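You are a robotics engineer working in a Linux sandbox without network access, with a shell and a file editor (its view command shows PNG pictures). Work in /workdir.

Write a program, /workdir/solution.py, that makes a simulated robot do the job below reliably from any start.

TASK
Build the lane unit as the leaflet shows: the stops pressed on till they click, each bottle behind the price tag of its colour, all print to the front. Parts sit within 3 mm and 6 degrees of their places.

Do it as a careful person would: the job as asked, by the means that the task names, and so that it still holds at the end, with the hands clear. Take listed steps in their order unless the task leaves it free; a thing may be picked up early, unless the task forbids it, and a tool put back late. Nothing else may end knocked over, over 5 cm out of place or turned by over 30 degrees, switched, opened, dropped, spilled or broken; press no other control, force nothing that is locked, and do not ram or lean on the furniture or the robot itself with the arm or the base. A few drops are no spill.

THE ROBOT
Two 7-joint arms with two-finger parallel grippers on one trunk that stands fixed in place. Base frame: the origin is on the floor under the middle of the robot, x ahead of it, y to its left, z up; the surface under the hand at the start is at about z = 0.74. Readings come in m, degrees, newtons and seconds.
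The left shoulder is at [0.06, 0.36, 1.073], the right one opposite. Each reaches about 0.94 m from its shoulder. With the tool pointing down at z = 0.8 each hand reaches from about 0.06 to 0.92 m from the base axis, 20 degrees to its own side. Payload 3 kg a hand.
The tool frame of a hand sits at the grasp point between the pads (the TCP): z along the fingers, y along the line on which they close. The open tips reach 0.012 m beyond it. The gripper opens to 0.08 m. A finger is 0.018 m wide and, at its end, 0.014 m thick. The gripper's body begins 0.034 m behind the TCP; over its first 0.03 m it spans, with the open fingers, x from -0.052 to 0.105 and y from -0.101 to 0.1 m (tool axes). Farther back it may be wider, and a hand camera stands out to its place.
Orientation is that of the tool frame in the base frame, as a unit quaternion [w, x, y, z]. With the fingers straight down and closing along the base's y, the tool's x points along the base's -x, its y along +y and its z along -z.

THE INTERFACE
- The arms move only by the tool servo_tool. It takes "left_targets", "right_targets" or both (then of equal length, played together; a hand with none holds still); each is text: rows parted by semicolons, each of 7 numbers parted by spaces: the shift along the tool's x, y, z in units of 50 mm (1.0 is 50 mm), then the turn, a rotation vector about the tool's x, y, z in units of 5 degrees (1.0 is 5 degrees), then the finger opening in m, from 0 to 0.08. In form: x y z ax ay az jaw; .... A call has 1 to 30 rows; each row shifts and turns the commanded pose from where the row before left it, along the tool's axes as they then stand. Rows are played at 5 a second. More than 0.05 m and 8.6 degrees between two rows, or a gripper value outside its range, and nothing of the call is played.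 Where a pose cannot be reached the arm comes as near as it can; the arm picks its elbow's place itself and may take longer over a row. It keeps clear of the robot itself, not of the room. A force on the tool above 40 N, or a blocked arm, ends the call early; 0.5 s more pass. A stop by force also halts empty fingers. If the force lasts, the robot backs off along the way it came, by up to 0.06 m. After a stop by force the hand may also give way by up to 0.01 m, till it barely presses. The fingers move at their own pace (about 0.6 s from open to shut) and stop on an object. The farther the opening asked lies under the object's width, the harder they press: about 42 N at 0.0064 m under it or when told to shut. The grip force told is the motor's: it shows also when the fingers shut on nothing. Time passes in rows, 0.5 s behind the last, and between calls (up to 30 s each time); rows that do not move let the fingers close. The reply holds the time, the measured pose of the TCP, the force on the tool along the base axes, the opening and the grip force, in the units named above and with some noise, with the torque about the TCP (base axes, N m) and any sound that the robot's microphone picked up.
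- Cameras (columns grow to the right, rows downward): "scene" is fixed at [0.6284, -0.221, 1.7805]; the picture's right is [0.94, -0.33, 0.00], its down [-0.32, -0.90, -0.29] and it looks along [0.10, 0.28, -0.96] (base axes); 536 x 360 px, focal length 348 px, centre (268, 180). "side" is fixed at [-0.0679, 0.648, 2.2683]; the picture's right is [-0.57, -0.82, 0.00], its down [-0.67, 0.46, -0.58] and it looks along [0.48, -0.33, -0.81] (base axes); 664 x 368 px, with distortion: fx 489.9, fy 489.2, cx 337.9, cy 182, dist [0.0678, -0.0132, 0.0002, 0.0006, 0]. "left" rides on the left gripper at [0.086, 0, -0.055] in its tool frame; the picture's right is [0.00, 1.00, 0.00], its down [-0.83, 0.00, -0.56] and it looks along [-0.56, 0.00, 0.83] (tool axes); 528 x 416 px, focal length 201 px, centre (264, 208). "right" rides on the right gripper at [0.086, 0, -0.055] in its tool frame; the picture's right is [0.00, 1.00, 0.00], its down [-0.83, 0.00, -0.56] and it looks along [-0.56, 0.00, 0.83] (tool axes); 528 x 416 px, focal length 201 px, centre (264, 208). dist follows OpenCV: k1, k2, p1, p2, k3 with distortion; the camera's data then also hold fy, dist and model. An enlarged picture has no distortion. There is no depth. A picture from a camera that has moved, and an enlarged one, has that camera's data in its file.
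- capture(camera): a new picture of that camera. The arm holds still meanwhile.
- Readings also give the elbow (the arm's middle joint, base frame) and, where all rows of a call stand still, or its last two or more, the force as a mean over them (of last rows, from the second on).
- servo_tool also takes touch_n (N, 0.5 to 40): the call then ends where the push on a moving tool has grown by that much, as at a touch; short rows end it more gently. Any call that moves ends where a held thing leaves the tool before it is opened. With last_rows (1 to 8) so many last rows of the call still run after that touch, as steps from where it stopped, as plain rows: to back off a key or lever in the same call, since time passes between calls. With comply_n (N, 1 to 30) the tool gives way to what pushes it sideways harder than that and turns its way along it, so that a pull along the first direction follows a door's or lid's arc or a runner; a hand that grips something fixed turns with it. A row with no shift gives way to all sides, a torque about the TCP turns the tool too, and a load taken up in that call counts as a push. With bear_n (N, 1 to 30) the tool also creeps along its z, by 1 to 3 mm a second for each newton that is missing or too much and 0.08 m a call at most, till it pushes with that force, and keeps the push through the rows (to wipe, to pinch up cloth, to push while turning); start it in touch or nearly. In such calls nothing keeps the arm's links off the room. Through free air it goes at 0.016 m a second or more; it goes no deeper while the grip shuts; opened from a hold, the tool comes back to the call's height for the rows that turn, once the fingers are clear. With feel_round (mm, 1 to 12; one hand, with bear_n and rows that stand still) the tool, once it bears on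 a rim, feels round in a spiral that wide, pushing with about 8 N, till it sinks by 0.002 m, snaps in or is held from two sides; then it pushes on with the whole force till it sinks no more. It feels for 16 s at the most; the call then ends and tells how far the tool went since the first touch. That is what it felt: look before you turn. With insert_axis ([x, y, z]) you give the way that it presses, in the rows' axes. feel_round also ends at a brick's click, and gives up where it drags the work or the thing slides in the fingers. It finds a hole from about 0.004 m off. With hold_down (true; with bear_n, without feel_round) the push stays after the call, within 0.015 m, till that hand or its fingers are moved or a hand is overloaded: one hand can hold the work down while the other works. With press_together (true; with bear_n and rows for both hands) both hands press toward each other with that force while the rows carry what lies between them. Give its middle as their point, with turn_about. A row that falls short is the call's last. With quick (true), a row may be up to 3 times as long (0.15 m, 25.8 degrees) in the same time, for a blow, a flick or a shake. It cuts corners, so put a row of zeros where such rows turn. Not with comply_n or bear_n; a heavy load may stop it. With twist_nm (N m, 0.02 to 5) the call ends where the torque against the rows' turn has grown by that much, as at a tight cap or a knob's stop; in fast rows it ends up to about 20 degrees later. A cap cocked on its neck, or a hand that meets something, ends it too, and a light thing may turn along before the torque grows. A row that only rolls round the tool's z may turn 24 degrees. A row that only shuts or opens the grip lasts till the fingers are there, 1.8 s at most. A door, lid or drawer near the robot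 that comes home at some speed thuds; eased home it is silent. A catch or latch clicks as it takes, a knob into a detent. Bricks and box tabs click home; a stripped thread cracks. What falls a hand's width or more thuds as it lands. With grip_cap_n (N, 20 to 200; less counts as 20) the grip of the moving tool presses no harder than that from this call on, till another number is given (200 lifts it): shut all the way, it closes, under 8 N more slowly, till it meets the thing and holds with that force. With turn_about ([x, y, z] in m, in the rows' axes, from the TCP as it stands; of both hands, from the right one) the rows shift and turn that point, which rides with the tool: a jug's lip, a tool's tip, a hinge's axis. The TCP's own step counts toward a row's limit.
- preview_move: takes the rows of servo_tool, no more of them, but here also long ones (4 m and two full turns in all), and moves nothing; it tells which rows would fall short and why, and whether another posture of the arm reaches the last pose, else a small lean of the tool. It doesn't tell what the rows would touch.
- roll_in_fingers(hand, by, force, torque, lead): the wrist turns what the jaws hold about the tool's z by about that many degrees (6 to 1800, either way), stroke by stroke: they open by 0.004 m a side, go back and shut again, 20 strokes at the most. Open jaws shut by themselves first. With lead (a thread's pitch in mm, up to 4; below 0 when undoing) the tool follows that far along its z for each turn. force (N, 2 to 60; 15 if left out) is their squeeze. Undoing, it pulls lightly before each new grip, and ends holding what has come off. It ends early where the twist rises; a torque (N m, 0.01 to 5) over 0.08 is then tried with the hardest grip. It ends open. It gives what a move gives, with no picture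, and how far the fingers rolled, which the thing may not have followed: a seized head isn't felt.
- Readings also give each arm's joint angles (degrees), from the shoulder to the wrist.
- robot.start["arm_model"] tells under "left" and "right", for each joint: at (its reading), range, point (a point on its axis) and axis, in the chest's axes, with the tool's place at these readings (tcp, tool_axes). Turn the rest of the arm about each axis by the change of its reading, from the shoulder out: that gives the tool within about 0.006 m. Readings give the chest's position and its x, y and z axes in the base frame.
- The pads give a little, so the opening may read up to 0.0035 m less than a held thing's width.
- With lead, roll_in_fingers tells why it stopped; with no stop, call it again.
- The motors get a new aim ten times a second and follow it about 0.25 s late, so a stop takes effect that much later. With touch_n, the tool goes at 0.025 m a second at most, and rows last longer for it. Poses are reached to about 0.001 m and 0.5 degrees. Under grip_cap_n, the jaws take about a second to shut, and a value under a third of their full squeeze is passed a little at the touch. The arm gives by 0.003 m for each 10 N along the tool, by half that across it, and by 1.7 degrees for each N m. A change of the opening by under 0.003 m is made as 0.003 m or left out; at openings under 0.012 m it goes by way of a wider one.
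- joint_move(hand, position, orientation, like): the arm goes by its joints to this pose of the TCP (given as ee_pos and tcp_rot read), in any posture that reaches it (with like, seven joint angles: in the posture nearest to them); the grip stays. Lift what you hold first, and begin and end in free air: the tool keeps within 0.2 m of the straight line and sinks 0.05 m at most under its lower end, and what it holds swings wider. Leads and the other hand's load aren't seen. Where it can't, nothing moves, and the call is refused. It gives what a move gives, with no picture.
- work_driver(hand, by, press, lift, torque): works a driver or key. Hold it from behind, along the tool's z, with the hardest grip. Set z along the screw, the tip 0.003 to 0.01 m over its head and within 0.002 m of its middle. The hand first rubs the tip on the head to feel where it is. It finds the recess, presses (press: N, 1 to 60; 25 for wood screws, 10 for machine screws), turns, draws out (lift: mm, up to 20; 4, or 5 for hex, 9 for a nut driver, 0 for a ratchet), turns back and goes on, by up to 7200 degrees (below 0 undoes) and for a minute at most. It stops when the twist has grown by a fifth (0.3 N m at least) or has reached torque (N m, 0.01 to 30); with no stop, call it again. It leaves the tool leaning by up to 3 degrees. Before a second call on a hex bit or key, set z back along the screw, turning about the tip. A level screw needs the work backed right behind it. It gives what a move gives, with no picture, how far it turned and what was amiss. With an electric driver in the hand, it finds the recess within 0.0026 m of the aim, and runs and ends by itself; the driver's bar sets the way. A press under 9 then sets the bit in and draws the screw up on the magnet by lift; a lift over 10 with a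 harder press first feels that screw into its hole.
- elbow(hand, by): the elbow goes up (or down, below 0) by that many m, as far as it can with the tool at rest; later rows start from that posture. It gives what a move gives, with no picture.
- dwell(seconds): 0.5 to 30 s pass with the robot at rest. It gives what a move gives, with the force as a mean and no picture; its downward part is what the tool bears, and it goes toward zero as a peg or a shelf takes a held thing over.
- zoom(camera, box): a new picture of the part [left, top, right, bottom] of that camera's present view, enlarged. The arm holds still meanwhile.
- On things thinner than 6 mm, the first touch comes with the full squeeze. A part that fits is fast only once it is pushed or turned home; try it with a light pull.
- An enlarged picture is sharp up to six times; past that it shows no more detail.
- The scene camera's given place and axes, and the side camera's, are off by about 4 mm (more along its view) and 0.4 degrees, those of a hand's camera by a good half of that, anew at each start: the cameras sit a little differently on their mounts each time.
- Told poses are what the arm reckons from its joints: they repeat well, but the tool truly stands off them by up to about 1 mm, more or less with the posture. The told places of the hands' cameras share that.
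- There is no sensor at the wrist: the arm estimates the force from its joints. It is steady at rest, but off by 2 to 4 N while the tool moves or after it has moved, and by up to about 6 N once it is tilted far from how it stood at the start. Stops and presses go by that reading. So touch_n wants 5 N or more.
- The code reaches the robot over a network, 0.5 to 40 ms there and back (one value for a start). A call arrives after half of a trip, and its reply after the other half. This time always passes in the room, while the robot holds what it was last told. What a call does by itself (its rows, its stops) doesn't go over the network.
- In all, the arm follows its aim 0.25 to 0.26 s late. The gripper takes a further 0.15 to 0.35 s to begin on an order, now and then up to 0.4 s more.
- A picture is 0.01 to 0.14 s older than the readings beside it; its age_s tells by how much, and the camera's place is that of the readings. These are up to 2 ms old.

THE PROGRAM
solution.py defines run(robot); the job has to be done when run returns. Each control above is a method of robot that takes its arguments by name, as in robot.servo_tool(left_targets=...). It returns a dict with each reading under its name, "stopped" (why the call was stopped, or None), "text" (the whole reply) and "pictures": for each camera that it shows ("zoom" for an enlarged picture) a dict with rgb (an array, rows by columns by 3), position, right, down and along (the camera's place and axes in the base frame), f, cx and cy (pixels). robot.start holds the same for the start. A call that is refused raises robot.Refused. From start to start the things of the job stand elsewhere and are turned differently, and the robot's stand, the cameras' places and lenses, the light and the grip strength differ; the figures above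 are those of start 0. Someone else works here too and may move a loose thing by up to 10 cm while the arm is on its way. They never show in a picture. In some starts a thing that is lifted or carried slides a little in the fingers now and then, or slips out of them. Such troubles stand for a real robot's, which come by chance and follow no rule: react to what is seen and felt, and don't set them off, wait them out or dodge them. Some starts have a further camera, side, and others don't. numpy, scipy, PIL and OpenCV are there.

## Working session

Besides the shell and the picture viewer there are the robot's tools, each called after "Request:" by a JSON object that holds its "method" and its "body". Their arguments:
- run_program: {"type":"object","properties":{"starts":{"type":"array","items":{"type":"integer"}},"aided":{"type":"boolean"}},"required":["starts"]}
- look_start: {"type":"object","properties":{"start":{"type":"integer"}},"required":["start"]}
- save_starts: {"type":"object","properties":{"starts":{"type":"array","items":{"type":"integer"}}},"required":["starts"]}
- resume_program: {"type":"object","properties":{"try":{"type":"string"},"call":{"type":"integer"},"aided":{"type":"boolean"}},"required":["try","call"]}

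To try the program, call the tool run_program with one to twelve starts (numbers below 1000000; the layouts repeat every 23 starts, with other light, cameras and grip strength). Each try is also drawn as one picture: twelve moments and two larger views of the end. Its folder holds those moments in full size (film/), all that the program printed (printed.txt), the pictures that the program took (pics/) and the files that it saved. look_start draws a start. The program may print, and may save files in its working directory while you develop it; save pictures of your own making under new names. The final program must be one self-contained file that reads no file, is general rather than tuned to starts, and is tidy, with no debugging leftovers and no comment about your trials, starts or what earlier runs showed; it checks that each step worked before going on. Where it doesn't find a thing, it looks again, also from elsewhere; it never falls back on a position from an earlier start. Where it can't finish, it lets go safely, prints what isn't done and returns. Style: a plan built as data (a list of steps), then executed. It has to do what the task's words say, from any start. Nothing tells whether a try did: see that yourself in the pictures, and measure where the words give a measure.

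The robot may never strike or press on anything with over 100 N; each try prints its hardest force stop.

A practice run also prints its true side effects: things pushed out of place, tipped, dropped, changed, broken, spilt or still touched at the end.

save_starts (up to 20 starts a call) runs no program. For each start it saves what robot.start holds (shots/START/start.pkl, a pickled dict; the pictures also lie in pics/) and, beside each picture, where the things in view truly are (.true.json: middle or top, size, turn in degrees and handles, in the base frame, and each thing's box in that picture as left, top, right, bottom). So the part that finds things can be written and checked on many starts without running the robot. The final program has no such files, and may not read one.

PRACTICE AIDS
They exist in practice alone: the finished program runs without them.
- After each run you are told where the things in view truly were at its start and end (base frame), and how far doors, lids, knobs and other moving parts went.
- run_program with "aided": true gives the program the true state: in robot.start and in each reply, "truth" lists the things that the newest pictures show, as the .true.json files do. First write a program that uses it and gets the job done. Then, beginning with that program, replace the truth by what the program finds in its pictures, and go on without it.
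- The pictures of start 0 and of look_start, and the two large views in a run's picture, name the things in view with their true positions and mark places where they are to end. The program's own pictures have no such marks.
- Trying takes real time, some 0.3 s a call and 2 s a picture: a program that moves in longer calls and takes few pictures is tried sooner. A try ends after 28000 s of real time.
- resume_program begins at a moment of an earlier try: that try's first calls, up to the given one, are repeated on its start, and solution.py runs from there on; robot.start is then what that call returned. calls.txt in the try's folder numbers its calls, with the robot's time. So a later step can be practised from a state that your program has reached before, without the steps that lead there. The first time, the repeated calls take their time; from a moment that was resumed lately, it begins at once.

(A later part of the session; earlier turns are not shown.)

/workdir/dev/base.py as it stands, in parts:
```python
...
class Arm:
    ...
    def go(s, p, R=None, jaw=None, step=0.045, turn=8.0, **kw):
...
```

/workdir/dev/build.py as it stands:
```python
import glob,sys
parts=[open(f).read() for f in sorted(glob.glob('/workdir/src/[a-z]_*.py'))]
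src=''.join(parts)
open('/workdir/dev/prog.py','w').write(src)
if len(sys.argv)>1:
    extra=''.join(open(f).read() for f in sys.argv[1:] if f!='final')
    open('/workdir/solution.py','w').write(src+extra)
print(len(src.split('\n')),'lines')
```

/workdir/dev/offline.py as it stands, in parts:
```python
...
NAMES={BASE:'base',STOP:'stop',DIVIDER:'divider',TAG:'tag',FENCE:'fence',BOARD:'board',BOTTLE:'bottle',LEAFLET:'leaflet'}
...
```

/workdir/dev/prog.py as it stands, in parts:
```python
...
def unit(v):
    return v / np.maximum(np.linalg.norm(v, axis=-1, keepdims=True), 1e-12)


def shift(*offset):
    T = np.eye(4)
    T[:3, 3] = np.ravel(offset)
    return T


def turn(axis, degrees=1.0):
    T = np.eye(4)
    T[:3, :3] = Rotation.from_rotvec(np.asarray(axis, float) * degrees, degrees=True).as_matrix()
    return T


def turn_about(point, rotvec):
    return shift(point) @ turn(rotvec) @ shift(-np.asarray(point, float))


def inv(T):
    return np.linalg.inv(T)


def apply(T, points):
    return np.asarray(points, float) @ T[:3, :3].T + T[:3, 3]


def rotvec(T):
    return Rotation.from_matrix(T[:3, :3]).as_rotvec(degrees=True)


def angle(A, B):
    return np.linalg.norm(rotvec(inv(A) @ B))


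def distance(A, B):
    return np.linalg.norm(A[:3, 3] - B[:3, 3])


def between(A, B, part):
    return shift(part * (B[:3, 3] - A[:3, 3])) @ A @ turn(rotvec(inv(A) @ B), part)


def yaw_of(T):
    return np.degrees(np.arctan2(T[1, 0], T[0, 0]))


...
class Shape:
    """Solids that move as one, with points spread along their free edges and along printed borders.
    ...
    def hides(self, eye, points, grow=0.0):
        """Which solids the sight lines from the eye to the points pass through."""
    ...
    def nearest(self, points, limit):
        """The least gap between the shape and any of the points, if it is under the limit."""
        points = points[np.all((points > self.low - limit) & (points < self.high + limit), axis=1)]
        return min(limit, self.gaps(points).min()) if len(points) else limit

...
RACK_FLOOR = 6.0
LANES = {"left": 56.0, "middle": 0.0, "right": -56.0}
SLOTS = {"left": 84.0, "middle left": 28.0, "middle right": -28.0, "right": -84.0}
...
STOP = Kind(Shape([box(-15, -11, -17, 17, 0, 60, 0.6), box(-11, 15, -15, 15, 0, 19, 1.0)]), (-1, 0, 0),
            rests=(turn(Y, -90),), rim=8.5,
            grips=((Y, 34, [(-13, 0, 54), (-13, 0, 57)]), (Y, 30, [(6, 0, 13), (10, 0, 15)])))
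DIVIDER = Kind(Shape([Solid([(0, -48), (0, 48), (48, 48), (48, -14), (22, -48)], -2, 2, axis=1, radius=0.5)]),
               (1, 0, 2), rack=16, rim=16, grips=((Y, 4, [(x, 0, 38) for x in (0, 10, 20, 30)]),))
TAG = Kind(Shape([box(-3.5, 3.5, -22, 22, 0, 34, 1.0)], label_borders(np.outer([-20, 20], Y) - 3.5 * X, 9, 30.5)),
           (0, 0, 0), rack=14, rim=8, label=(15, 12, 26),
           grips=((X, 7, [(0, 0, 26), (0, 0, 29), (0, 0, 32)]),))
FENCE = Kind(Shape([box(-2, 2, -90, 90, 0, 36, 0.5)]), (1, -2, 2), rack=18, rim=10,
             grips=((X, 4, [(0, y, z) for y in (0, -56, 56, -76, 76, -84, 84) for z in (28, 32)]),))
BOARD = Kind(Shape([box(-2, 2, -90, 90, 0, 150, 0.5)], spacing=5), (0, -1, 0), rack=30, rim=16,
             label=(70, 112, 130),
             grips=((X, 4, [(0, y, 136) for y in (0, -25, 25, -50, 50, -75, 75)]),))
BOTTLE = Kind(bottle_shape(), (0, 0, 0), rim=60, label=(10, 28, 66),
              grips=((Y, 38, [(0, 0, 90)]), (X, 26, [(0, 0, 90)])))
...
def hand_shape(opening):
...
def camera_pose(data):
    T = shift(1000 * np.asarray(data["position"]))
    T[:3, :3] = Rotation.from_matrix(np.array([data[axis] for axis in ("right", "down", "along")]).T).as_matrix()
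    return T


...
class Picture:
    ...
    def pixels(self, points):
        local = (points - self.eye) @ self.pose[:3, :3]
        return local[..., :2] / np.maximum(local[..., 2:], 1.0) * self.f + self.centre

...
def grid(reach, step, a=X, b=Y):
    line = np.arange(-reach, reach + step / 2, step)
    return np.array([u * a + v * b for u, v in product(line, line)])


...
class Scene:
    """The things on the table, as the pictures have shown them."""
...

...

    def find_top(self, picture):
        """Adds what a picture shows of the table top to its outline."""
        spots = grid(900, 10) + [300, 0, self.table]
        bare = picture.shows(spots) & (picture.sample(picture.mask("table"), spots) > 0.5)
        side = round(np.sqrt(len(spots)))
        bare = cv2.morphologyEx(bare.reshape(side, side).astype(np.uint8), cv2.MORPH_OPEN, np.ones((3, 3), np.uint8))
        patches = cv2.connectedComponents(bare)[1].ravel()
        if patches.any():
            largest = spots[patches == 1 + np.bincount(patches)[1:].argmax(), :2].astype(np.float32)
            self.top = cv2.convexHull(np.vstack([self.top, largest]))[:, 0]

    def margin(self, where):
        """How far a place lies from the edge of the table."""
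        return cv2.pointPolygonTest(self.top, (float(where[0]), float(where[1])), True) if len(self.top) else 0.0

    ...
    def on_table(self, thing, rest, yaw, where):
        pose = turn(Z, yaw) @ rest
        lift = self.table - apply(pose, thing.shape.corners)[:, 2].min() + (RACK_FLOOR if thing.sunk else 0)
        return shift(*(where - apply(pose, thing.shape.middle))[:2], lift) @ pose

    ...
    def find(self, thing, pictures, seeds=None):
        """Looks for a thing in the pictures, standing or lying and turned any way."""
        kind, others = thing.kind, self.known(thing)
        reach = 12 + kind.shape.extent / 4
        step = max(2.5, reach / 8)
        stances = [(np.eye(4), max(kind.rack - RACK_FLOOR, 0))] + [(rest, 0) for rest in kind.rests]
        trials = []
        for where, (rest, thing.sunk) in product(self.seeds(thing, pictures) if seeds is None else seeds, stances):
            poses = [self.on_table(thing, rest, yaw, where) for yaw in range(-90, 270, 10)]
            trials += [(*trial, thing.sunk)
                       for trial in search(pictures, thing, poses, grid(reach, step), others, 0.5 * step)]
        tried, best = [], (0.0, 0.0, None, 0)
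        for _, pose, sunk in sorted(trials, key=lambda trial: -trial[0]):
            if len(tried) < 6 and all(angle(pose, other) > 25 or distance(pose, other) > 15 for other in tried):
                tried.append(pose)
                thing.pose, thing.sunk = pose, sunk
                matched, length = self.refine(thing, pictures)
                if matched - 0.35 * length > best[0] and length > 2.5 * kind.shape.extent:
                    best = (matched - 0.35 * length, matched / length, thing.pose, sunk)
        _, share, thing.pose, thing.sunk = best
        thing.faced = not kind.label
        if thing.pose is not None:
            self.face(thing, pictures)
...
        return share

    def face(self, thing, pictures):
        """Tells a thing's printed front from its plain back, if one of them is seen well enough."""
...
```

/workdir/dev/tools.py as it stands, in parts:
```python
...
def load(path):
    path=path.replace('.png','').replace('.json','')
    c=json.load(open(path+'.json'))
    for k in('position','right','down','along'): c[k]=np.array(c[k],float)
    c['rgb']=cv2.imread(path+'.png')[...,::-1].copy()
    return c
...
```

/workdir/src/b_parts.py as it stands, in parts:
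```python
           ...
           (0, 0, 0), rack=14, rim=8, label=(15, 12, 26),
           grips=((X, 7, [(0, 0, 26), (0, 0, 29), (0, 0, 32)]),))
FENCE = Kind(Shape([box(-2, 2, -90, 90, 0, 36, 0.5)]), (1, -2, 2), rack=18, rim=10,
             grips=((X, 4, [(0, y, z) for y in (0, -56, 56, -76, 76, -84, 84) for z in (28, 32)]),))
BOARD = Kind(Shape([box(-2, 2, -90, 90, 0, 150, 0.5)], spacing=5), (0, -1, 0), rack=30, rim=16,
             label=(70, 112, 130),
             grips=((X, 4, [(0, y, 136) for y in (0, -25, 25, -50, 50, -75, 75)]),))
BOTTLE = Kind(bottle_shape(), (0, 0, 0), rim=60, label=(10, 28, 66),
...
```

```bash
cd /workdir && cat > src/e_arm.py <<'E'


# ---------------------------------------------------------------- one arm and its camera

DOWN = turn(Y, 180)
MOUNT = shift(86, 0, -55) @ turn(Y, -34.22) @ turn(Z, 90)
WRIST, WRIST_OFFSET, REACH = 207.0, 88.0, 714.0


class Trouble(Exception):
    """A step did not go as planned."""


class Arm:
    def __init__(self, robot, name):
        self.robot, self.name, self.side = robot, name, 1 if name == "left" else -1
        model = robot.start["arm_model"][name]
        self.shoulder = 1000 * (np.array(robot.start["chest position"]) + model["point"][0])
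        self.twists = np.clip(np.add(model["range"][-1], (10, -10)), -178, 178)
        self.read(robot.start)
        self.jaw = round(self.opening)
        self.told_mount = inv(self.pose) @ camera_pose(robot.start["pictures"][name])
        self.told_mount[:3, :3] = MOUNT[:3, :3]
        self.mount, self.table_tone, self.other = MOUNT, None, None
        self.load, self.grip = None, None

    def read(self, reply):
        w, x, y, z = reply[f"{self.name}_tcp_rot"]
        self.pose = shift(1000 * np.array(reply[f"{self.name}_ee_pos"]))
        self.pose[:3, :3] = Rotation.from_quat([x, y, z, w]).as_matrix()
        self.opening = 1000 * reply[f"{self.name}_opening"]
        self.force = np.array(reply[f"{self.name}_ft_force"])
        self.reply = reply

    @property
    def hand(self):
        return hand_shape(round(self.opening)), self.pose

    def posture(self, poses):
        """How far the wrist is from the shoulder, and the angle of the last joint, at these tool poses."""
        to_shoulder = np.einsum("...ji,...j->...i", poses[..., :3, :3], self.shoulder - poses[..., :3, 3])
        x, y, z = np.moveaxis(to_shoulder, -1, 0)
        return np.hypot(z + WRIST, np.hypot(x, y) - WRIST_OFFSET), self.side * np.degrees(np.arctan2(y, x))

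    def strain(self, poses):
        """A price for holding the tool so; infinite where the arm cannot."""
        stretch, twist = self.posture(poses)
        lean = np.degrees(np.arccos(np.clip(-poses[..., 2, 2], -1, 1)))
        price = (np.maximum(stretch - 660, 0) / 12) ** 2 + (lean / 25) ** 2 + (twist / 70) ** 2
        possible = (stretch < REACH) & (stretch > 280) & (twist > self.twists[0]) & (twist < self.twists[1])
        return np.where(possible, price, np.inf)

    def play(self, rows, **options):
        """Plays rows of shifts and turns; gives the reason if they were cut short."""
        for first in range(0, len(rows), 30):
            text = ";".join(" ".join(f"{v:.5f}" for v in (*row[:3] / 50, *row[3:] / 5, self.jaw / 1000))
                            for row in rows[first:first + 30])
            reply = self.robot.servo_tool(**{f"{self.name}_targets": text}, **options)
            self.read(reply)
            self.other.read(reply)
            if self.load:
                self.load.pose = self.pose @ self.grip
            if reply["stopped"]:
                return reply["stopped"]
        return None

    def rows(self, path, step=40.0):
        rows, last = [], self.pose
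        for start, goal in zip([self.pose, *path], path):
            count = int(max(distance(start, goal) / step, angle(start, goal) / 8)) + 1
            for k in range(count):
                pose = between(start, goal, (k + 1) / count)
                rows.append([*(inv(last) @ pose)[:3, 3], *rotvec(inv(last) @ pose)])
                last = pose
        return np.array(rows)

    def follow(self, path, step=40.0):
        stopped = self.play(self.rows(path, step))
        if stopped:
            raise Trouble(f"the {self.name} arm was stopped: {stopped}")
        if distance(self.pose, path[-1]) > 15:
            raise Trouble(f"the {self.name} arm did not get there")

    def settle(self, goal, tolerance, error=None, tries=6):
        """Corrects the tool's pose till the error is within the tolerance."""
        for _ in range(tries):
            if (error() if error else distance(self.pose, goal) + angle(self.pose, goal)) < tolerance:
                return
            self.follow([goal], 15)

    def feel(self, goal, force, step=5.0):
        """Moves toward a pose till the tool meets this force; tells whether it did."""
        return self.play(self.rows([goal], step), touch_n=force) is not None

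    def set_jaw(self, opening):
        self.jaw = round(float(np.clip(opening, 0, 80)))
        self.play(np.zeros((1, 6)))

    def rest(self):
        reply = self.robot.dwell(seconds=0.5)
        self.read(reply)
        self.other.read(reply)

    def snap(self, box=None):
        if box is None:
            return self.robot.capture(camera=self.name)["pictures"][self.name]
        return self.robot.zoom(camera=self.name, box=[int(v) for v in box])["pictures"]["zoom"]

    def calibrate(self):
        """Finds from the open fingers how the camera sits on the hand; tells whether that worked."""
        picture = Picture(self.snap((132, 180, 396, 388)), MOUNT)
        if calibrate(picture, self.opening) < 0.6:
            return False
        self.mount = picture.pose
        return True

    def look(self, points=None):
        """A picture from the hand, enlarged to hold just these points."""
        box, view = None, self.robot.start["pictures"][self.name]
        if points is not None:
            whole = Picture(view, self.pose @ self.mount)
            uv = np.clip(whole.pixels(points), 0, whole.size)
            size = whole.size * np.clip(1.1 * np.max(np.ptp(uv, axis=0) / whole.size), 1 / 6, 1)
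            corner = np.clip((uv.min(0) + uv.max(0) - size) / 2, 0, whole.size - size)
            box = (*corner, *corner + size)
        data = self.snap(box)
        self.pose = camera_pose(data) @ inv(self.told_mount)
        picture = Picture(data, self.pose @ self.mount, [self.hand, self.other.hand], self.table_tone)
        picture.tool = self.pose
        return picture

    def viewing(self, target, azimuth, elevation, reach):
        """The tool pose from which the camera sees a point clear of the fingers; azimuth 0 looks ahead."""
        eye = target - reach * apply(turn(Z, azimuth) @ turn(Y, elevation), X)
        return shift(eye) @ turn(Z, azimuth) @ turn(Y, elevation - 65) @ DOWN @ shift(-MOUNT[:3, 3])
E
cat > src/f_plan.py <<'E'


# ---------------------------------------------------------------- grasps and ways

def clearance(shape, pose, obstacles, limit=20.0):
    for other, at in obstacles:
        T = inv(at) @ pose
        corners = apply(T, shape.corners)
        if np.all(corners.min(0) < other.high + limit) and np.all(corners.max(0) > other.low - limit):
            limit = shape.nearest(apply(inv(T), other.wire), other.nearest(apply(T, shape.wire), limit))
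    return limit


@dataclass(eq=False)
class Grasp:
    pose: np.ndarray         # of the tool, in the part's frame
    width: float
    price: float


@lru_cache(maxsize=None)
def grasps_of(kind):
    found = []
    for axis, width, points in kind.grips:
        for (rank, point), lean, flip in product(enumerate(points), range(-120, 121, 5), (0, 180)):
            pose = shift(point) @ turn(axis, lean) @ turn(Z, flip + 90 * axis[0]) @ DOWN
            if clearance(hand_shape(width + 6), pose, [(kind.shape, np.eye(4))], 3) > 2.5:
                found.append(Grasp(pose, width, 0.6 * rank))
    return found


def raised(pose, height):
    return shift(0, 0, height) @ pose


@dataclass(eq=False)
class Stand:
    """A part's pose where it is taken or let go."""
    pose: np.ndarray
    spare: tuple             # by how much the jaws may be wider than the part there; the best first
    price: float = 0.0

    def __post_init__(self):
        self.rooms = {}


@dataclass
class Move:
    price: float
    arm: Arm
    grasp: Grasp
    start: Stand
    end: Stand


class Planner:
    def __init__(self, scene, arms):
        self.scene, self.arms = scene, arms

    def gap(self, shape, pose, obstacles, limit=20.0):
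        return clearance(shape, pose, obstacles, min(limit, apply(pose, shape.corners)[:, 2].min() - self.scene.table))

    def room(self, thing, stand, grasp):
        """A price for the tightness of a grasp on its way straight down, and the jaws' opening for it."""
        if grasp not in stand.rooms:
            obstacles, best = self.scene.obstacles(thing), (np.inf, 0)
            for rank, spare in enumerate(stand.spare):
                opening, gap = max(grasp.width + spare, 12), 6.0
                for height in (0, 12, 30, 60):
                    if gap > 1.2:
                        gap = self.gap(hand_shape(opening), raised(stand.pose @ grasp.pose, height), obstacles, gap)
                if gap > 1.2:
                    best = min(best, (rank + 0.4 * (6 - gap) ** 2, opening))
                if gap > 5 or gap < -8:
                    break
            stand.rooms[grasp] = best
        return stand.rooms[grasp]

    def direct(self, thing, starts, ends, arms=None, grasps=None):
        """The cheapest way to take a part from one of the starts to one of the ends with a single grasp."""
        grasps = grasps or grasps_of(thing.kind)
        poses, corners = np.array([g.pose for g in grasps]), hand_shape(40).corners
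        options = []
        for arm, start, end in product(arms or self.arms, starts, ends):
            prices = np.array([g.price for g in grasps]) + start.price + end.price
            for stand in (start, end):
                tools = stand.pose @ poses
                prices += (arm.strain(tools) + arm.strain(raised(tools, 40))) / 2
                prices += max(0, -arm.side * stand.pose[1, 3]) / 25
                prices[(tools[:, 2, :3] @ corners.T).min(1) + tools[:, 2, 3] < self.scene.table + 1.2] = np.inf
            options += [Move(prices[k], arm, grasps[k], start, end) for k in np.flatnonzero(np.isfinite(prices))]
        best = None
        for move in sorted(options, key=lambda move: move.price):
            if best and move.price >= best.price:
                break
            for stand in sorted((move.start, move.end), key=lambda stand: -len(stand.rooms)):
                if np.isfinite(move.price):
                    move.price += self.room(thing, stand, move.grasp)[0]
            if move.price < (best.price if best else np.inf):
                best = move
        return best

    def starts(self, thing):
        """Where a part is taken: as it stands, or tipped within the play of its rack."""
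        tips = (-2.2, 2.2) if thing.sunk and thing.kind is BOARD else ()
        return [Stand(thing.pose, (20, 12, 7)),
                *(Stand(thing.pose @ turn_about(thing.sunk / 2 * Z, tip * Y), (24,), 3.0) for tip in tips)]

    def free_spots(self, thing):
        """Clear places on the table near the robot, the nearest to the part first."""
        others = self.scene.obstacles(thing)
        post = Shape([box(-25, 25, -25, 25, 0, 100)], spacing=10)
        spots = grid(400, 40) + [600, 0, self.scene.table]
        prices = np.linalg.norm(spots - thing.middle, axis=1) + 2 * np.abs(spots[:, 0] - 620)
        return [spot for spot in spots[np.argsort(prices)[:120]]
                if self.scene.margin(spot) > 55 and clearance(post, shift(spot), others, 26) > 25]

    def route(self, thing, goal):
        """The next move on a part's way to its goal: straight there, or to a place where it can be taken anew."""
        starts, ends = self.starts(thing), [Stand(goal, (8, 5))]
        if thing.kind is FENCE:
            ends.append(Stand(goal @ turn(Z, 180), (8, 5)))
        best = self.direct(thing, starts, ends)
        if thing.kind.rack or (best and best.price < 45):
            return best, True
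        total, straight = best.price if best else np.inf, True
        tips = [0] if thing.pose[2, 2] > 0.9 else [0, -8, -15]
        for count, spot in enumerate(self.free_spots(thing)[:12]):
            if count >= 2 and np.isfinite(total):
                break
            for yaw in range(-180, 180, 20):
                pose = shift(spot) @ turn(Z, yaw)
                onward = self.direct(thing, [Stand(pose, (20, 12))], ends)
                if onward and onward.price + 10 < total:
                    edge = thing.shape.low[0] * X
                    move = self.direct(thing, starts, [Stand(pose @ turn_about(edge, tip * Y), (16,), -tip / 4)
                                                       for tip in tips])
                    if move and move.price + onward.price + 10 < total:
                        best, total, straight = move, move.price + onward.price + 10, False
        return best, straight

    def way_gap(self, arm, pose, obstacles):
        gap = self.gap(hand_shape(max(arm.jaw, round(arm.opening))), pose, obstacles)
        return self.gap(arm.load.shape, pose @ arm.grip, obstacles, gap) if arm.load else gap

    def way(self, arm, goal):
        """Tool poses that lead to the goal over everything on the table."""
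        start, obstacles = arm.pose, self.scene.obstacles(arm.load) + [arm.other.hand]
        tight = [self.way_gap(arm, pose, obstacles) - 1 for pose in (start, goal)]

        def aloft(pose, height):
            pose = raised(pose, height - pose[2, 3])
            inward = unit((arm.shoulder - pose[:3, 3]) * [1, 1, 0])
            return next((T for T in (shift(k * inward) @ pose for k in range(0, 200, 5))
                         if arm.posture(T)[0] < REACH - 2), pose)

        def clear(path):
            poses = np.array([between(a, b, part) for a, b in zip([start, *path], path)
                              for part in np.linspace(0, 1, 2 + int(distance(a, b) / 15 + angle(a, b) / 8))[1:]])
            stretch, twist = arm.posture(poses)
            if stretch.max() > REACH + 3 or np.any((twist > arm.twists[1] + 8) | (np.abs(np.gradient(twist)) > 60)):
                return False
            return all(self.way_gap(arm, pose, obstacles) >= min(
                15, *(gap + 0.1 * max(0, distance(pose, end) - 30) for gap, end in zip(tight, (start, goal))))
                for pose in poses)

        middle = (start[:3, 3] + goal[:3, 3]) / 2
        heading = np.degrees(np.arctan2(*(middle - arm.shoulder)[1::-1]))
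        twist = (arm.posture(start)[1] + arm.posture(goal)[1]) / 2
        upright = shift(middle) @ turn(Z, heading + arm.side * twist) @ DOWN
        for extra in (0, 30, 60, 100, 150, 210):
            height = max(start[2, 3], goal[2, 3]) + extra
            for via in ([], [upright], [shift(-90 * X) @ upright]):
                path = [*(aloft(pose, height) for pose in (start, *via, goal)), goal]
                if clear(path):
                    return path
        return None

    def post(self, arm, target, tool, opening):
        """A pose from which an arm watches the other one at work on the target, well clear of it."""
        working = [(hand_shape(opening), raised(tool, height)) for height in (0, 60, 120)]
        obstacles = working + self.scene.obstacles(arm.other.load)
        best = (-np.inf, None)
        for azimuth, reach, elevation in product((55, 40, 70, 25), (380, 450, 520), (40, 30)):
            pose = arm.viewing(target, -arm.side * azimuth, elevation, reach)
            gap = self.gap(hand_shape(80), pose, obstacles, 70)
            if np.isfinite(arm.strain(pose)) and gap > 40:
                eye = apply(inv(tool), apply(pose, MOUNT[:3, 3]))
                hidden = hand_shape(opening).hides(eye, apply(inv(tool), target + grid(40, 20))).any(axis=1).mean()
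                merit = gap - abs(azimuth - 55) / 2 - reach / 10 + elevation / 2 - 60 * hidden
                best = max(best, (merit, pose), key=lambda item: item[0])
        return best[1]
E
python3 - <<'E'
s=open('/workdir/src/d_scene.py').read()
s=s.replace('''    def find_top(self''','''    def note_rack(self, part):
        """Keeps the holder that a part stands in as an obstacle."""
        (x, y, _), top = part.shape.high, part.sunk
        shape = Shape([box(-x - 5, x + 5, -y - 5, y + 5, 0, top), box(-x - 14, x + 14, -y - 22, y + 22, -RACK_FLOOR, 0)])
        self.racks[part] = (shape, part.pose)

    def find_top(self''')
s=s.replace('''        if thing.pose is not None:
            self.face(thing, pictures)
        return share
''','''        if thing.pose is not None:
            self.face(thing, pictures)
            if thing.sunk:
                self.note_rack(thing)
        return share
''')
open('/workdir/src/d_scene.py','w').write(s)
E
cat > /tmp/t5.py <<'E'
import sys; sys.path.insert(0,'/workdir/dev')
from offline import *
import glob
class R: pass
def scene_of(i):
    th={}
    for f in glob.glob(f'/workdir/shots/{i}/pics/*.true.json'):
        for t in json.load(open(f))['things']: th[(t['name'],tuple(t['centre']))]=t
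    r=R(); r.start=pickle.load(open(f'/workdir/shots/{i}/start.pkl','rb'))
    S=Scene(740.); S.top=np.array([[540,-550],[1200,-550],[1200,650],[540,650]],np.float32)
    free=[S.base]+S.parts
    for t in th.values():
        k=[k for k,n in NAMES.items() if n in t['name'] or (n=='base' and 'unit base' in t['name'])]
        if not k: continue
        p=next(p for p in free if p.kind is k[0]); free.remove(p)
        p.sunk=max(p.kind.rack-6,0); p.faced=True
        p.pose=S.on_table(p,turn(Y,-90) if t['tilt'] else np.eye(4),t['yaw']+90,np.array(t['centre'])*1000)
        if p.sunk: S.note_rack(p)
    arms=[Arm(r,'left'),Arm(r,'right')]; arms[0].other,arms[1].other=arms[::-1]
    return S,arms
SEQ=[(STOP,shift(8.6,y,14)) for y in LANES.values()]+[(DIVIDER,shift(13.2,y,14)) for y in list(SLOTS.values())[::-1]]+[(TAG,shift(-67,y,14)) for y in LANES.values()]+[(FENCE,shift(-41,0,14))]+[(BOTTLE,shift(-21,y,14)) for y in LANES.values()]+[(BOARD,shift(67.5,0,14))]
def desc(m):
    g=m.grasp.pose; a,b=m.start.pose@g,m.end.pose@g
    f=lambda T:f"lean{np.degrees(np.arccos(-T[2,2])):.0f} r{m.arm.posture(T)[0]:.0f} q{m.arm.posture(T)[1]:.0f}"
    return f"{m.arm.name[0]} {m.price:.0f} at{g[:3,3].astype(int).tolist()} w{m.grasp.width} [{f(a)} {m.start.rooms[m.grasp][0]:.1f}/{m.start.rooms[m.grasp][1]}] [{f(b)} {m.end.rooms[m.grasp][0]:.1f}]"
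if __name__=='__main__':
  verbose=len(sys.argv)<5
  for i in map(int,sys.argv[1:]):
    S,arms=scene_of(i); P=Planner(S,arms); print('==',i,S.base.pose[:2,3],end=' ' if not verbose else '\n')
    for kind,seat in SEQ:
        c=[p for p in S.parts if p.kind is kind and p.seat is None and p.pose is not None]
        if not c: print('?',end=' '); continue
        t=c[0]
        for leg in range(3):
            t0=time.time(); m,straight=P.route(t,S.base.pose@seat)
            if verbose: print(NAMES[kind],desc(m) if m else None,'' if straight else 'VIA',f'{time.time()-t0:.1f}s')
            else: print(NAMES[kind][:3]+(f"{m.arm.name[0]}{m.price:.0f}" if m else 'NONE')+('' if straight else '>'),end=' ')
            if straight: break
            t.pose=S.on_table(t,np.eye(4),yaw_of(m.end.pose),apply(m.end.pose,t.shape.middle))
        t.seat=seat; t.sunk=0
    print()
E
python3 dev/build.py && python3 -c "
import sys; sys.path.insert(0,'dev')
import prog,offline,numpy as np; print(np.abs(prog.MOUNT-offline.MOUNT).max())" && python3 /tmp/t5.py 0 5
```

```text
969 lines
2.2204460492503128e-16
== 0 [765. 100.]
stop l 3 at[-13, 0, 54] w34 [leannan r619 q60 0.0/54] [lean0 r644 q16 0.0]  0.1s
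stop r 12 at[-13, 0, 54] w34 [lean35 r475 q-5 0.0/54] [lean35 r676 q47 2.0]  0.1s
stop r 6 at[-13, 0, 57] w34 [lean20 r427 q-23 0.0/54] [lean20 r670 q35 1.9]  0.1s
divider l 4 at[10, 0, 38] w4 [lean15 r494 q-8 0.0/24] [lean15 r679 q29 0.8]  0.2s
divider l 2 at[10, 0, 38] w4 [lean10 r503 q-3 0.0/24] [lean10 r669 q23 0.4]  0.0s
divider l 1 at[10, 0, 38] w4 [lean5 r517 q1 0.0/24] [lean5 r664 q18 0.0]  0.0s
divider l 0 at[0, 0, 38] w4 [lean0 r526 q5 0.0/24] [lean0 r655 q14 0.3]  0.0s
tag r 27 at[0, 0, 32] w7 [lean25 r606 q-93 0.0/27] [lean25 r693 q-61 8.3]  0.4s
tag r 16 at[0, 0, 32] w7 [lean20 r629 q-79 0.3/27] [lean20 r669 q-62 6.8]  0.2s
tag None  0.1s
fence None  1.1s
bottle r 16 at[0, 0, 90] w38 [lean45 r612 q-40 0.0/58] [lean45 r680 q58 0.0]  0.1s
bottle r 34 at[0, 0, 90] w26 [lean65 r714 q99 0.0/46] [lean65 r641 q61 0.0] VIA 0.4s
bottle l 8 at[0, 0, 90] w26 [lean10 r659 q-9 0.0/46] [lean10 r632 q-72 0.0]  0.0s
bottle r 10 at[0, 0, 90] w26 [lean30 r682 q-73 0.0/46] [lean30 r664 q-71 0.0]  0.0s
board l 44 at[0, 0, 136] w4 [lean15 r711 q-96 0.0/28] [lean15 r712 q-75 0.0]  0.1s
/tmp/t5.py:24: RuntimeWarning: invalid value encountered in arccos
  f=lambda T:f"lean{np.degrees(np.arccos(-T[2,2])):.0f} r{m.arm.posture(T)[0]:.0f} q{m.arm.posture(T)[1]:.0f}"
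Traceback (most recent call last):
  File "/tmp/t5.py", line 29, in <module>
    S,arms=scene_of(i); P=Planner(S,arms); print('==',i,S.base.pose[:2,3],end=' ' if not verbose else '\n')
                                                        ~~~~~~~~~~~^^^^^^
TypeError: 'NoneType' object is not subscriptable
```

```bash
cd /workdir && python3 - <<'E'
s=open('src/b_parts.py').read()
s=s.replace("grips=((X, 7, [(0, 0, 26), (0, 0, 29), (0, 0, 32)]),))","grips=((X, 7, [(0, 0, 26), (0, 0, 29), (0, 0, 32)]), (Y, 44, [(0, 0, 24), (0, 0, 28)])))")
s=s.replace("grips=((X, 4, [(0, y, z) for y in (0, -56, 56, -76, 76, -84, 84) for z in (28, 32)]),))","grips=((X, 4, [(0, 0, 28), (0, 0, 31), (0, 0, 34), (0, -78, 27), (0, 78, 27)]),))")
s=s.replace("for y in (0, -25, 25, -50, 50, -75, 75)]","for y in (0, 20, -20, 40, -40, 60, -60, 78, -78)]")
open('src/b_parts.py','w').write(s)
s=open('src/f_plan.py').read()
i=s.index('    def free_spots('); j=s.index('    def way_gap(')
s=s[:i]+'''    def free_poses(self, thing):
        """For clear places on the table near the robot, the upright poses that a part could take there."""
        others = self.scene.obstacles(thing)
        spots = grid(400, 40) + [620, 0, self.scene.table]
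        prices = np.linalg.norm(spots - thing.middle, axis=1) + 2 * np.abs(spots[:, 0] - 620)
        for spot in spots[np.argsort(prices)[:150]]:
            poses = [pose for pose in (shift(spot) @ turn(Z, yaw) for yaw in range(-180, 180, 20))
                     if min(map(self.scene.margin, apply(pose, thing.shape.corners)[::3])) > 35
                     and clearance(thing.shape, pose, others, 26) > 25]
            if poses:
                yield poses

    def route(self, thing, goal):
        """The next move on a part's way to its goal, and the price of the whole way.

        Where no grasp suits both ends, the part is first stood on the table to be taken anew.
        """
        starts, ends = self.starts(thing), [Stand(goal, (8, 5))]
        if thing.kind is FENCE:
            ends.append(Stand(goal @ turn(Z, 180), (8, 5)))
        best = self.direct(thing, starts, ends)
        total = best.price if best else np.inf
        if total < DETOUR + 15 or thing.kind is BOARD or not self.direct(thing, starts, starts):
            return best, total
        tips = (0,) if thing.pose[2, 2] > 0.9 else (0, -8, -15)
        for count, poses in zip(range(12), self.free_poses(thing)):
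            if count >= 2 and np.isfinite(total):
                break
            for pose in poses:
                onward = self.direct(thing, [Stand(pose, (20, 12))], ends)
                if onward and onward.price + DETOUR < total:
                    stands = [Stand(pose @ turn_about(thing.shape.low[0] * X, tip * Y), (16,), -tip / 4, False)
                              for tip in tips]
                    move = self.direct(thing, starts, stands)
                    if move and move.price + onward.price + DETOUR < total:
                        best, total = move, move.price + onward.price + DETOUR
        return best, total

'''+s[j:]
s=s.replace('''    price: float = 0.0

    def __post''','''    price: float = 0.0
    final: bool = True

    def __post''')
s=s.replace('''def clearance(shape''','''DETOUR = 25.0


def clearance(shape''',1)
open('src/f_plan.py','w').write(s)
s=open('/tmp/t5.py').read()
s=s.replace("m,straight=P.route(t,S.base.pose@seat)","m,tot=P.route(t,S.base.pose@seat); straight=not m or m.end.final")
s=s.replace("np.arccos(-T[2,2])","np.arccos(min(1,-T[2,2]))")
s=s.replace("[(TAG,shift(-67,y,14)) for y in LANES.values()]","[(TAG,shift(-67,y,14)) for y in (56,-56,0)]").replace("[(BOTTLE,shift(-21,y,14)) for y in LANES.values()]","[(BOTTLE,shift(-21,y,14)) for y in (56,-56,0)]")
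s=s.replace("    arms=[Arm","""    if S.base.pose is None:
        f=next(p for p in S.parts if p.kind is BOARD and p.pose is not None); S.base.pose=shift(765,f.pose[1,3]-280,740)
    tg=sorted([p for p in S.parts if p.kind is TAG and p.pose is not None],key=lambda p:p.pose[1,3]); S.parts=[p for p in S.parts if p.kind is not TAG]+tg
    arms=[Arm""")
open('/tmp/t5.py','w').write(s)
E
python3 dev/build.py && python3 /tmp/t5.py 0 5 && time python3 /tmp/t5.py $(seq 0 22)
```

```text
978 lines
== 0 [765. 100.]
stop l 3 at[-13, 0, 54] w34 [lean0 r619 q60 0.0/54] [lean0 r644 q16 0.0]  0.1s
stop r 12 at[-13, 0, 54] w34 [lean35 r475 q-5 0.0/54] [lean35 r676 q47 2.0]  0.1s
stop r 6 at[-13, 0, 57] w34 [lean20 r427 q-23 0.0/54] [lean20 r670 q35 1.9]  0.1s
divider l 4 at[10, 0, 38] w4 [lean15 r494 q-8 0.0/24] [lean15 r679 q29 0.8]  0.2s
divider l 2 at[10, 0, 38] w4 [lean10 r503 q-3 0.0/24] [lean10 r669 q23 0.4]  0.0s
divider l 1 at[10, 0, 38] w4 [lean5 r517 q1 0.0/24] [lean5 r664 q18 0.0]  0.0s
divider l 0 at[0, 0, 38] w4 [lean0 r526 q5 0.0/24] [lean0 r655 q14 0.3]  0.0s
tag r 13 at[0, 0, 28] w44 [lean30 r538 q13 0.3/64] [lean30 r676 q52 1.1]  0.3s
tag r 3 at[0, 0, 28] w44 [lean5 r610 q15 0.4/64] [lean5 r658 q34 0.0]  0.1s
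tag r 16 at[0, 0, 32] w7 [lean20 r629 q-79 0.3/27] [lean20 r669 q-62 6.8]  0.4s
fence l 30 at[0, -78, 27] w4 [lean50 r703 q-70 6.4/24] [lean50 r432 q85 0.0] VIA 2.9s
fence l 10 at[0, 0, 34] w4 [lean0 r514 q-50 0.0/24] [lean0 r630 q-69 7.1]  0.7s
bottle r 16 at[0, 0, 90] w38 [lean45 r612 q-40 0.0/58] [lean45 r680 q58 0.0]  0.1s
bottle r 35 at[0, 0, 90] w26 [lean65 r714 q-81 0.0/46] [lean65 r649 q-93 0.0]  0.0s
bottle r 15 at[0, 0, 90] w26 [lean35 r678 q-75 0.0/46] [lean35 r684 q-70 0.1]  0.1s
board l 44 at[0, 0, 136] w4 [lean15 r711 q-96 0.0/28] [lean15 r712 q-75 0.0]  0.2s

== 5 [765.  50.]
stop r 11 at[10, 0, 15] w30 [lean30 r519 q50 0.0/50] [lean45 r608 q73 0.0] VIA 0.6s
stop l 0 at[-13, 0, 54] w34 [lean0 r564 q-28 0.0/54] [lean0 r660 q20 0.0]  0.0s
stop r 12 at[10, 0, 15] w30 [lean50 r647 q-42 2.1/50] [lean25 r452 q-1 0.0] VIA 1.5s
stop r 11 at[-13, 0, 54] w34 [lean25 r626 q-0 0.0/54] [lean25 r664 q-142 2.4]  0.1s
stop r 3 at[-13, 0, 57] w34 [lean15 r392 q-4 0.0/54] [lean15 r657 q30 1.9]  0.1s
divider l 12 at[20, 0, 38] w4 [lean25 r479 q-3 0.0/24] [lean25 r690 q36 1.8]  0.1s
divider l 4 at[10, 0, 38] w4 [lean15 r490 q2 0.0/24] [lean15 r677 q28 0.8]  0.1s
divider l 2 at[10, 0, 38] w4 [lean10 r506 q6 0.0/24] [lean10 r667 q23 0.4]  0.0s
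divider l 1 at[10, 0, 38] w4 [lean5 r527 q10 0.0/24] [lean5 r663 q18 0.0]  0.0s
tag r 7 at[0, 0, 28] w44 [lean15 r562 q5 0.5/64] [lean15 r670 q41 0.1]  0.1s
tag r 4 at[0, 0, 28] w44 [lean25 r551 q14 0.4/64] [lean25 r588 q38 1.0]  0.1s
tag r 1 at[0, 0, 28] w44 [lean0 r632 q16 0.0/64] [lean0 r516 q40 0.0] VIA 1.9s
tag r 6 at[0, 0, 32] w7 [lean0 r514 q-50 0.0/27] [lean0 r675 q-57 0.0]  0.2s
fence l 28 at[0, 78, 27] w4 [lean55 r707 q70 0.6/24] [lean55 r442 q85 0.0] VIA 3.1s
fence l 10 at[0, 0, 34] w4 [lean0 r545 q-43 0.0/24] [lean0 r650 q-65 7.1]  0.6s
bottle r 8 at[0, 0, 90] w38 [lean30 r578 q-12 0.0/58] [lean30 r669 q44 0.0]  0.0s
bottle r 3 at[0, 0, 90] w38 [lean25 r668 q50 0.0/58] [lean25 r616 q34 0.0]  0.0s
bottle r 35 at[0, 0, 90] w26 [lean5 r711 q-111 0.0/46] [lean5 r701 q-60 0.0]  0.1s
board l 46 at[0, 20, 136] w4 [lean25 r712 q-96 0.0/28] [lean25 r711 q-76 0.0]  0.0s

== 0 [765. 100.] stol3 stor12 stor6 divl4 divl2 divl1 divl0 tagr13 tagr3 tagr16 fenl30> fenl10 botr16 botr35 botr15 boal44 
== 1 [765.   0.] stor10> stor5 stor3 stor3 divNONE divl10 divl3 divl2 tagr4 tagr1 tagr2> tagr3 fenl22> fenl10 botr4 botr1 botr12 boal49 
== 2 [765.  50.] stor11 stor10> stol8 stor3 divl12 divl4 divl2 divl1 tagr7 tagr1 tagr14 fenl28> fenl10 botr10 botr1 botr7 boal46 
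== 3 [765. 100.] stol1 stol7 stor6 divl4 divl2 divl1 divl0 tagr13 tagr3 tagr14 fenl30> fenl10 botr16 botr3 botl27 boal45 
== 4 [765.   0.] stor5 stor10> stor3 stor3 divNONE divl10 divl3 divl2 tagr4 tagr1 tagr3 fenl22> fenl10 botr23 botr0 botr13 boal49 
== 5 [765.  50.] stor11> stol0 stor12> stor11 stor3 divl12 divl4 divl2 divl1 tagr7 tagr4 tagr1> tagr6 fenl28> fenl10 botr8 botr3 botr35 boal46 
== 6 [765. -50.] stor12> stor3 stor3 stor3 divl4> divr9 divl22 divl9 divl3 tagr1 tagr1 tagr3 fenl19> fenr10 botr24 botr0 botr19> botr2 boal56 
== 7 [765.  50.] stol7 stor7 stor12> stor3 divl11 divl4 divl2 divl1 tagr7 tagr1 tagr6 fenl28> fenl10 botr8 botr10 botr13> botl4 boal46 
== 8 [765.   0.] stor6 stor4 stor3 divl25 divl10 divl3 divl2 tagr4 tagr1 tagr14 fenl22> fenl10 botr4 botr30 botr2> botr2 boal49 
== 9 [765. -50.] stor1 stor10> stor3 stor3 divl4> divr9 divl22 divl9 divl3 tagr1 tagr1 tagr15 fenl19> fenr10 botr9 botr21 botr21 boaNONE 
== 10 [765.  50.] stol3 stor7 stor4 divl12 divl4 divl2 divl1 tagr7 tagr1 tagr6 fenl28> fenl10 botr8 botr9 botr1> botl4 boal46 
== 11 [765.  50.] stor11 stor7 stor12> stor4 divl11 divl4 divl2 divl1 tagr7 tagr2 tagr7 fenl28> fenl10 botr8 botr2 botr25 boal46 
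== 12 [765.   0.] stor5 stor3 stor10> stor3 divl24 divl10 divl3 divl2 tagr4 tagr1 tagr16 fenl22> fenl10 botr4 botr12 botr3> botr2 boal49 
== 13 [765.  50.] stor11> stol3 stor7 stor11> stor3 divl11 divl4 divl2 divl1 tagr7 tagr1 tagr6 fenl28> fenl10 botr21 botr1 botr7 boal46 
== 14 [765.  50.] stol6 stor7 stor3 divl11 divl4 divl2 divl1 tagr7 tagr5 tagr6 fenl28> fenl10 botNONE botr2 botr7 boal46 
== 15 [765.   0.] stor5 stor3 stor11> stor3 divl25 divl10 divl3 divl2 tagr4 tagr1 tagr1> tagr3 fenl22> fenl10 botr14 botr30 botr5 boal49 
== 16 [765.  50.] stor9> stol5 stor7 stor12> stor5 divl11 divl4 divl2 divl1 tagr7 tagr1 tagr6 fenl28> fenl10 botr8 botr2 botr2> botl4 boal46 
== 17 [765. 100.] stol0 stol5 stor6 divl4 divl2 divl1 divl0 tagr13 tagr3 tagr1> tagl5 fenl30> fenl10 botr24 botr3 botr1> botl6 boal45 
== 18 [765. 100.] stol3 stor12 stor9> stor6 divl4 divl2 divl1 divl0 tagr13 tagr3 tagr1> tagl5 fenl30> fenl10 botr16 botr13 botr20 boal45 
== 19 [765. 100.] stol1 stol10 stor10> stor6 divl4 divl2 divl1 divl0 tagr13 tagr3 tagr13 fenl30> fenl10 botNONE botr4 botr6> botl6 boal44 
== 20 [765. 100.] stol10> stol1 stol10 stor6 divl4 divl2 divl1 divl0 tagr13 tagr4 tagr1> tagl5 fenl30> fenl10 botr16 botr3 botr16 boal45 
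== 21 [765.  50.] stor11 stor8 stor4 divl11 divl4 divl2 divl1 tagr7 tagr1 tagr1> tagr6 fenl28> fenl10 botr8 botr8 botr2> botr6 boal46 
== 22 [765.  50.] stol6 stor7 stor3 divNONE divl4 divl2 divl1 tagr7 tagr2 tagr9 fenl28> fenl10 botr9 botr0 botr24 boal46 
real	2m25.239s
user	2m24.019s
sys	0m0.153s
```

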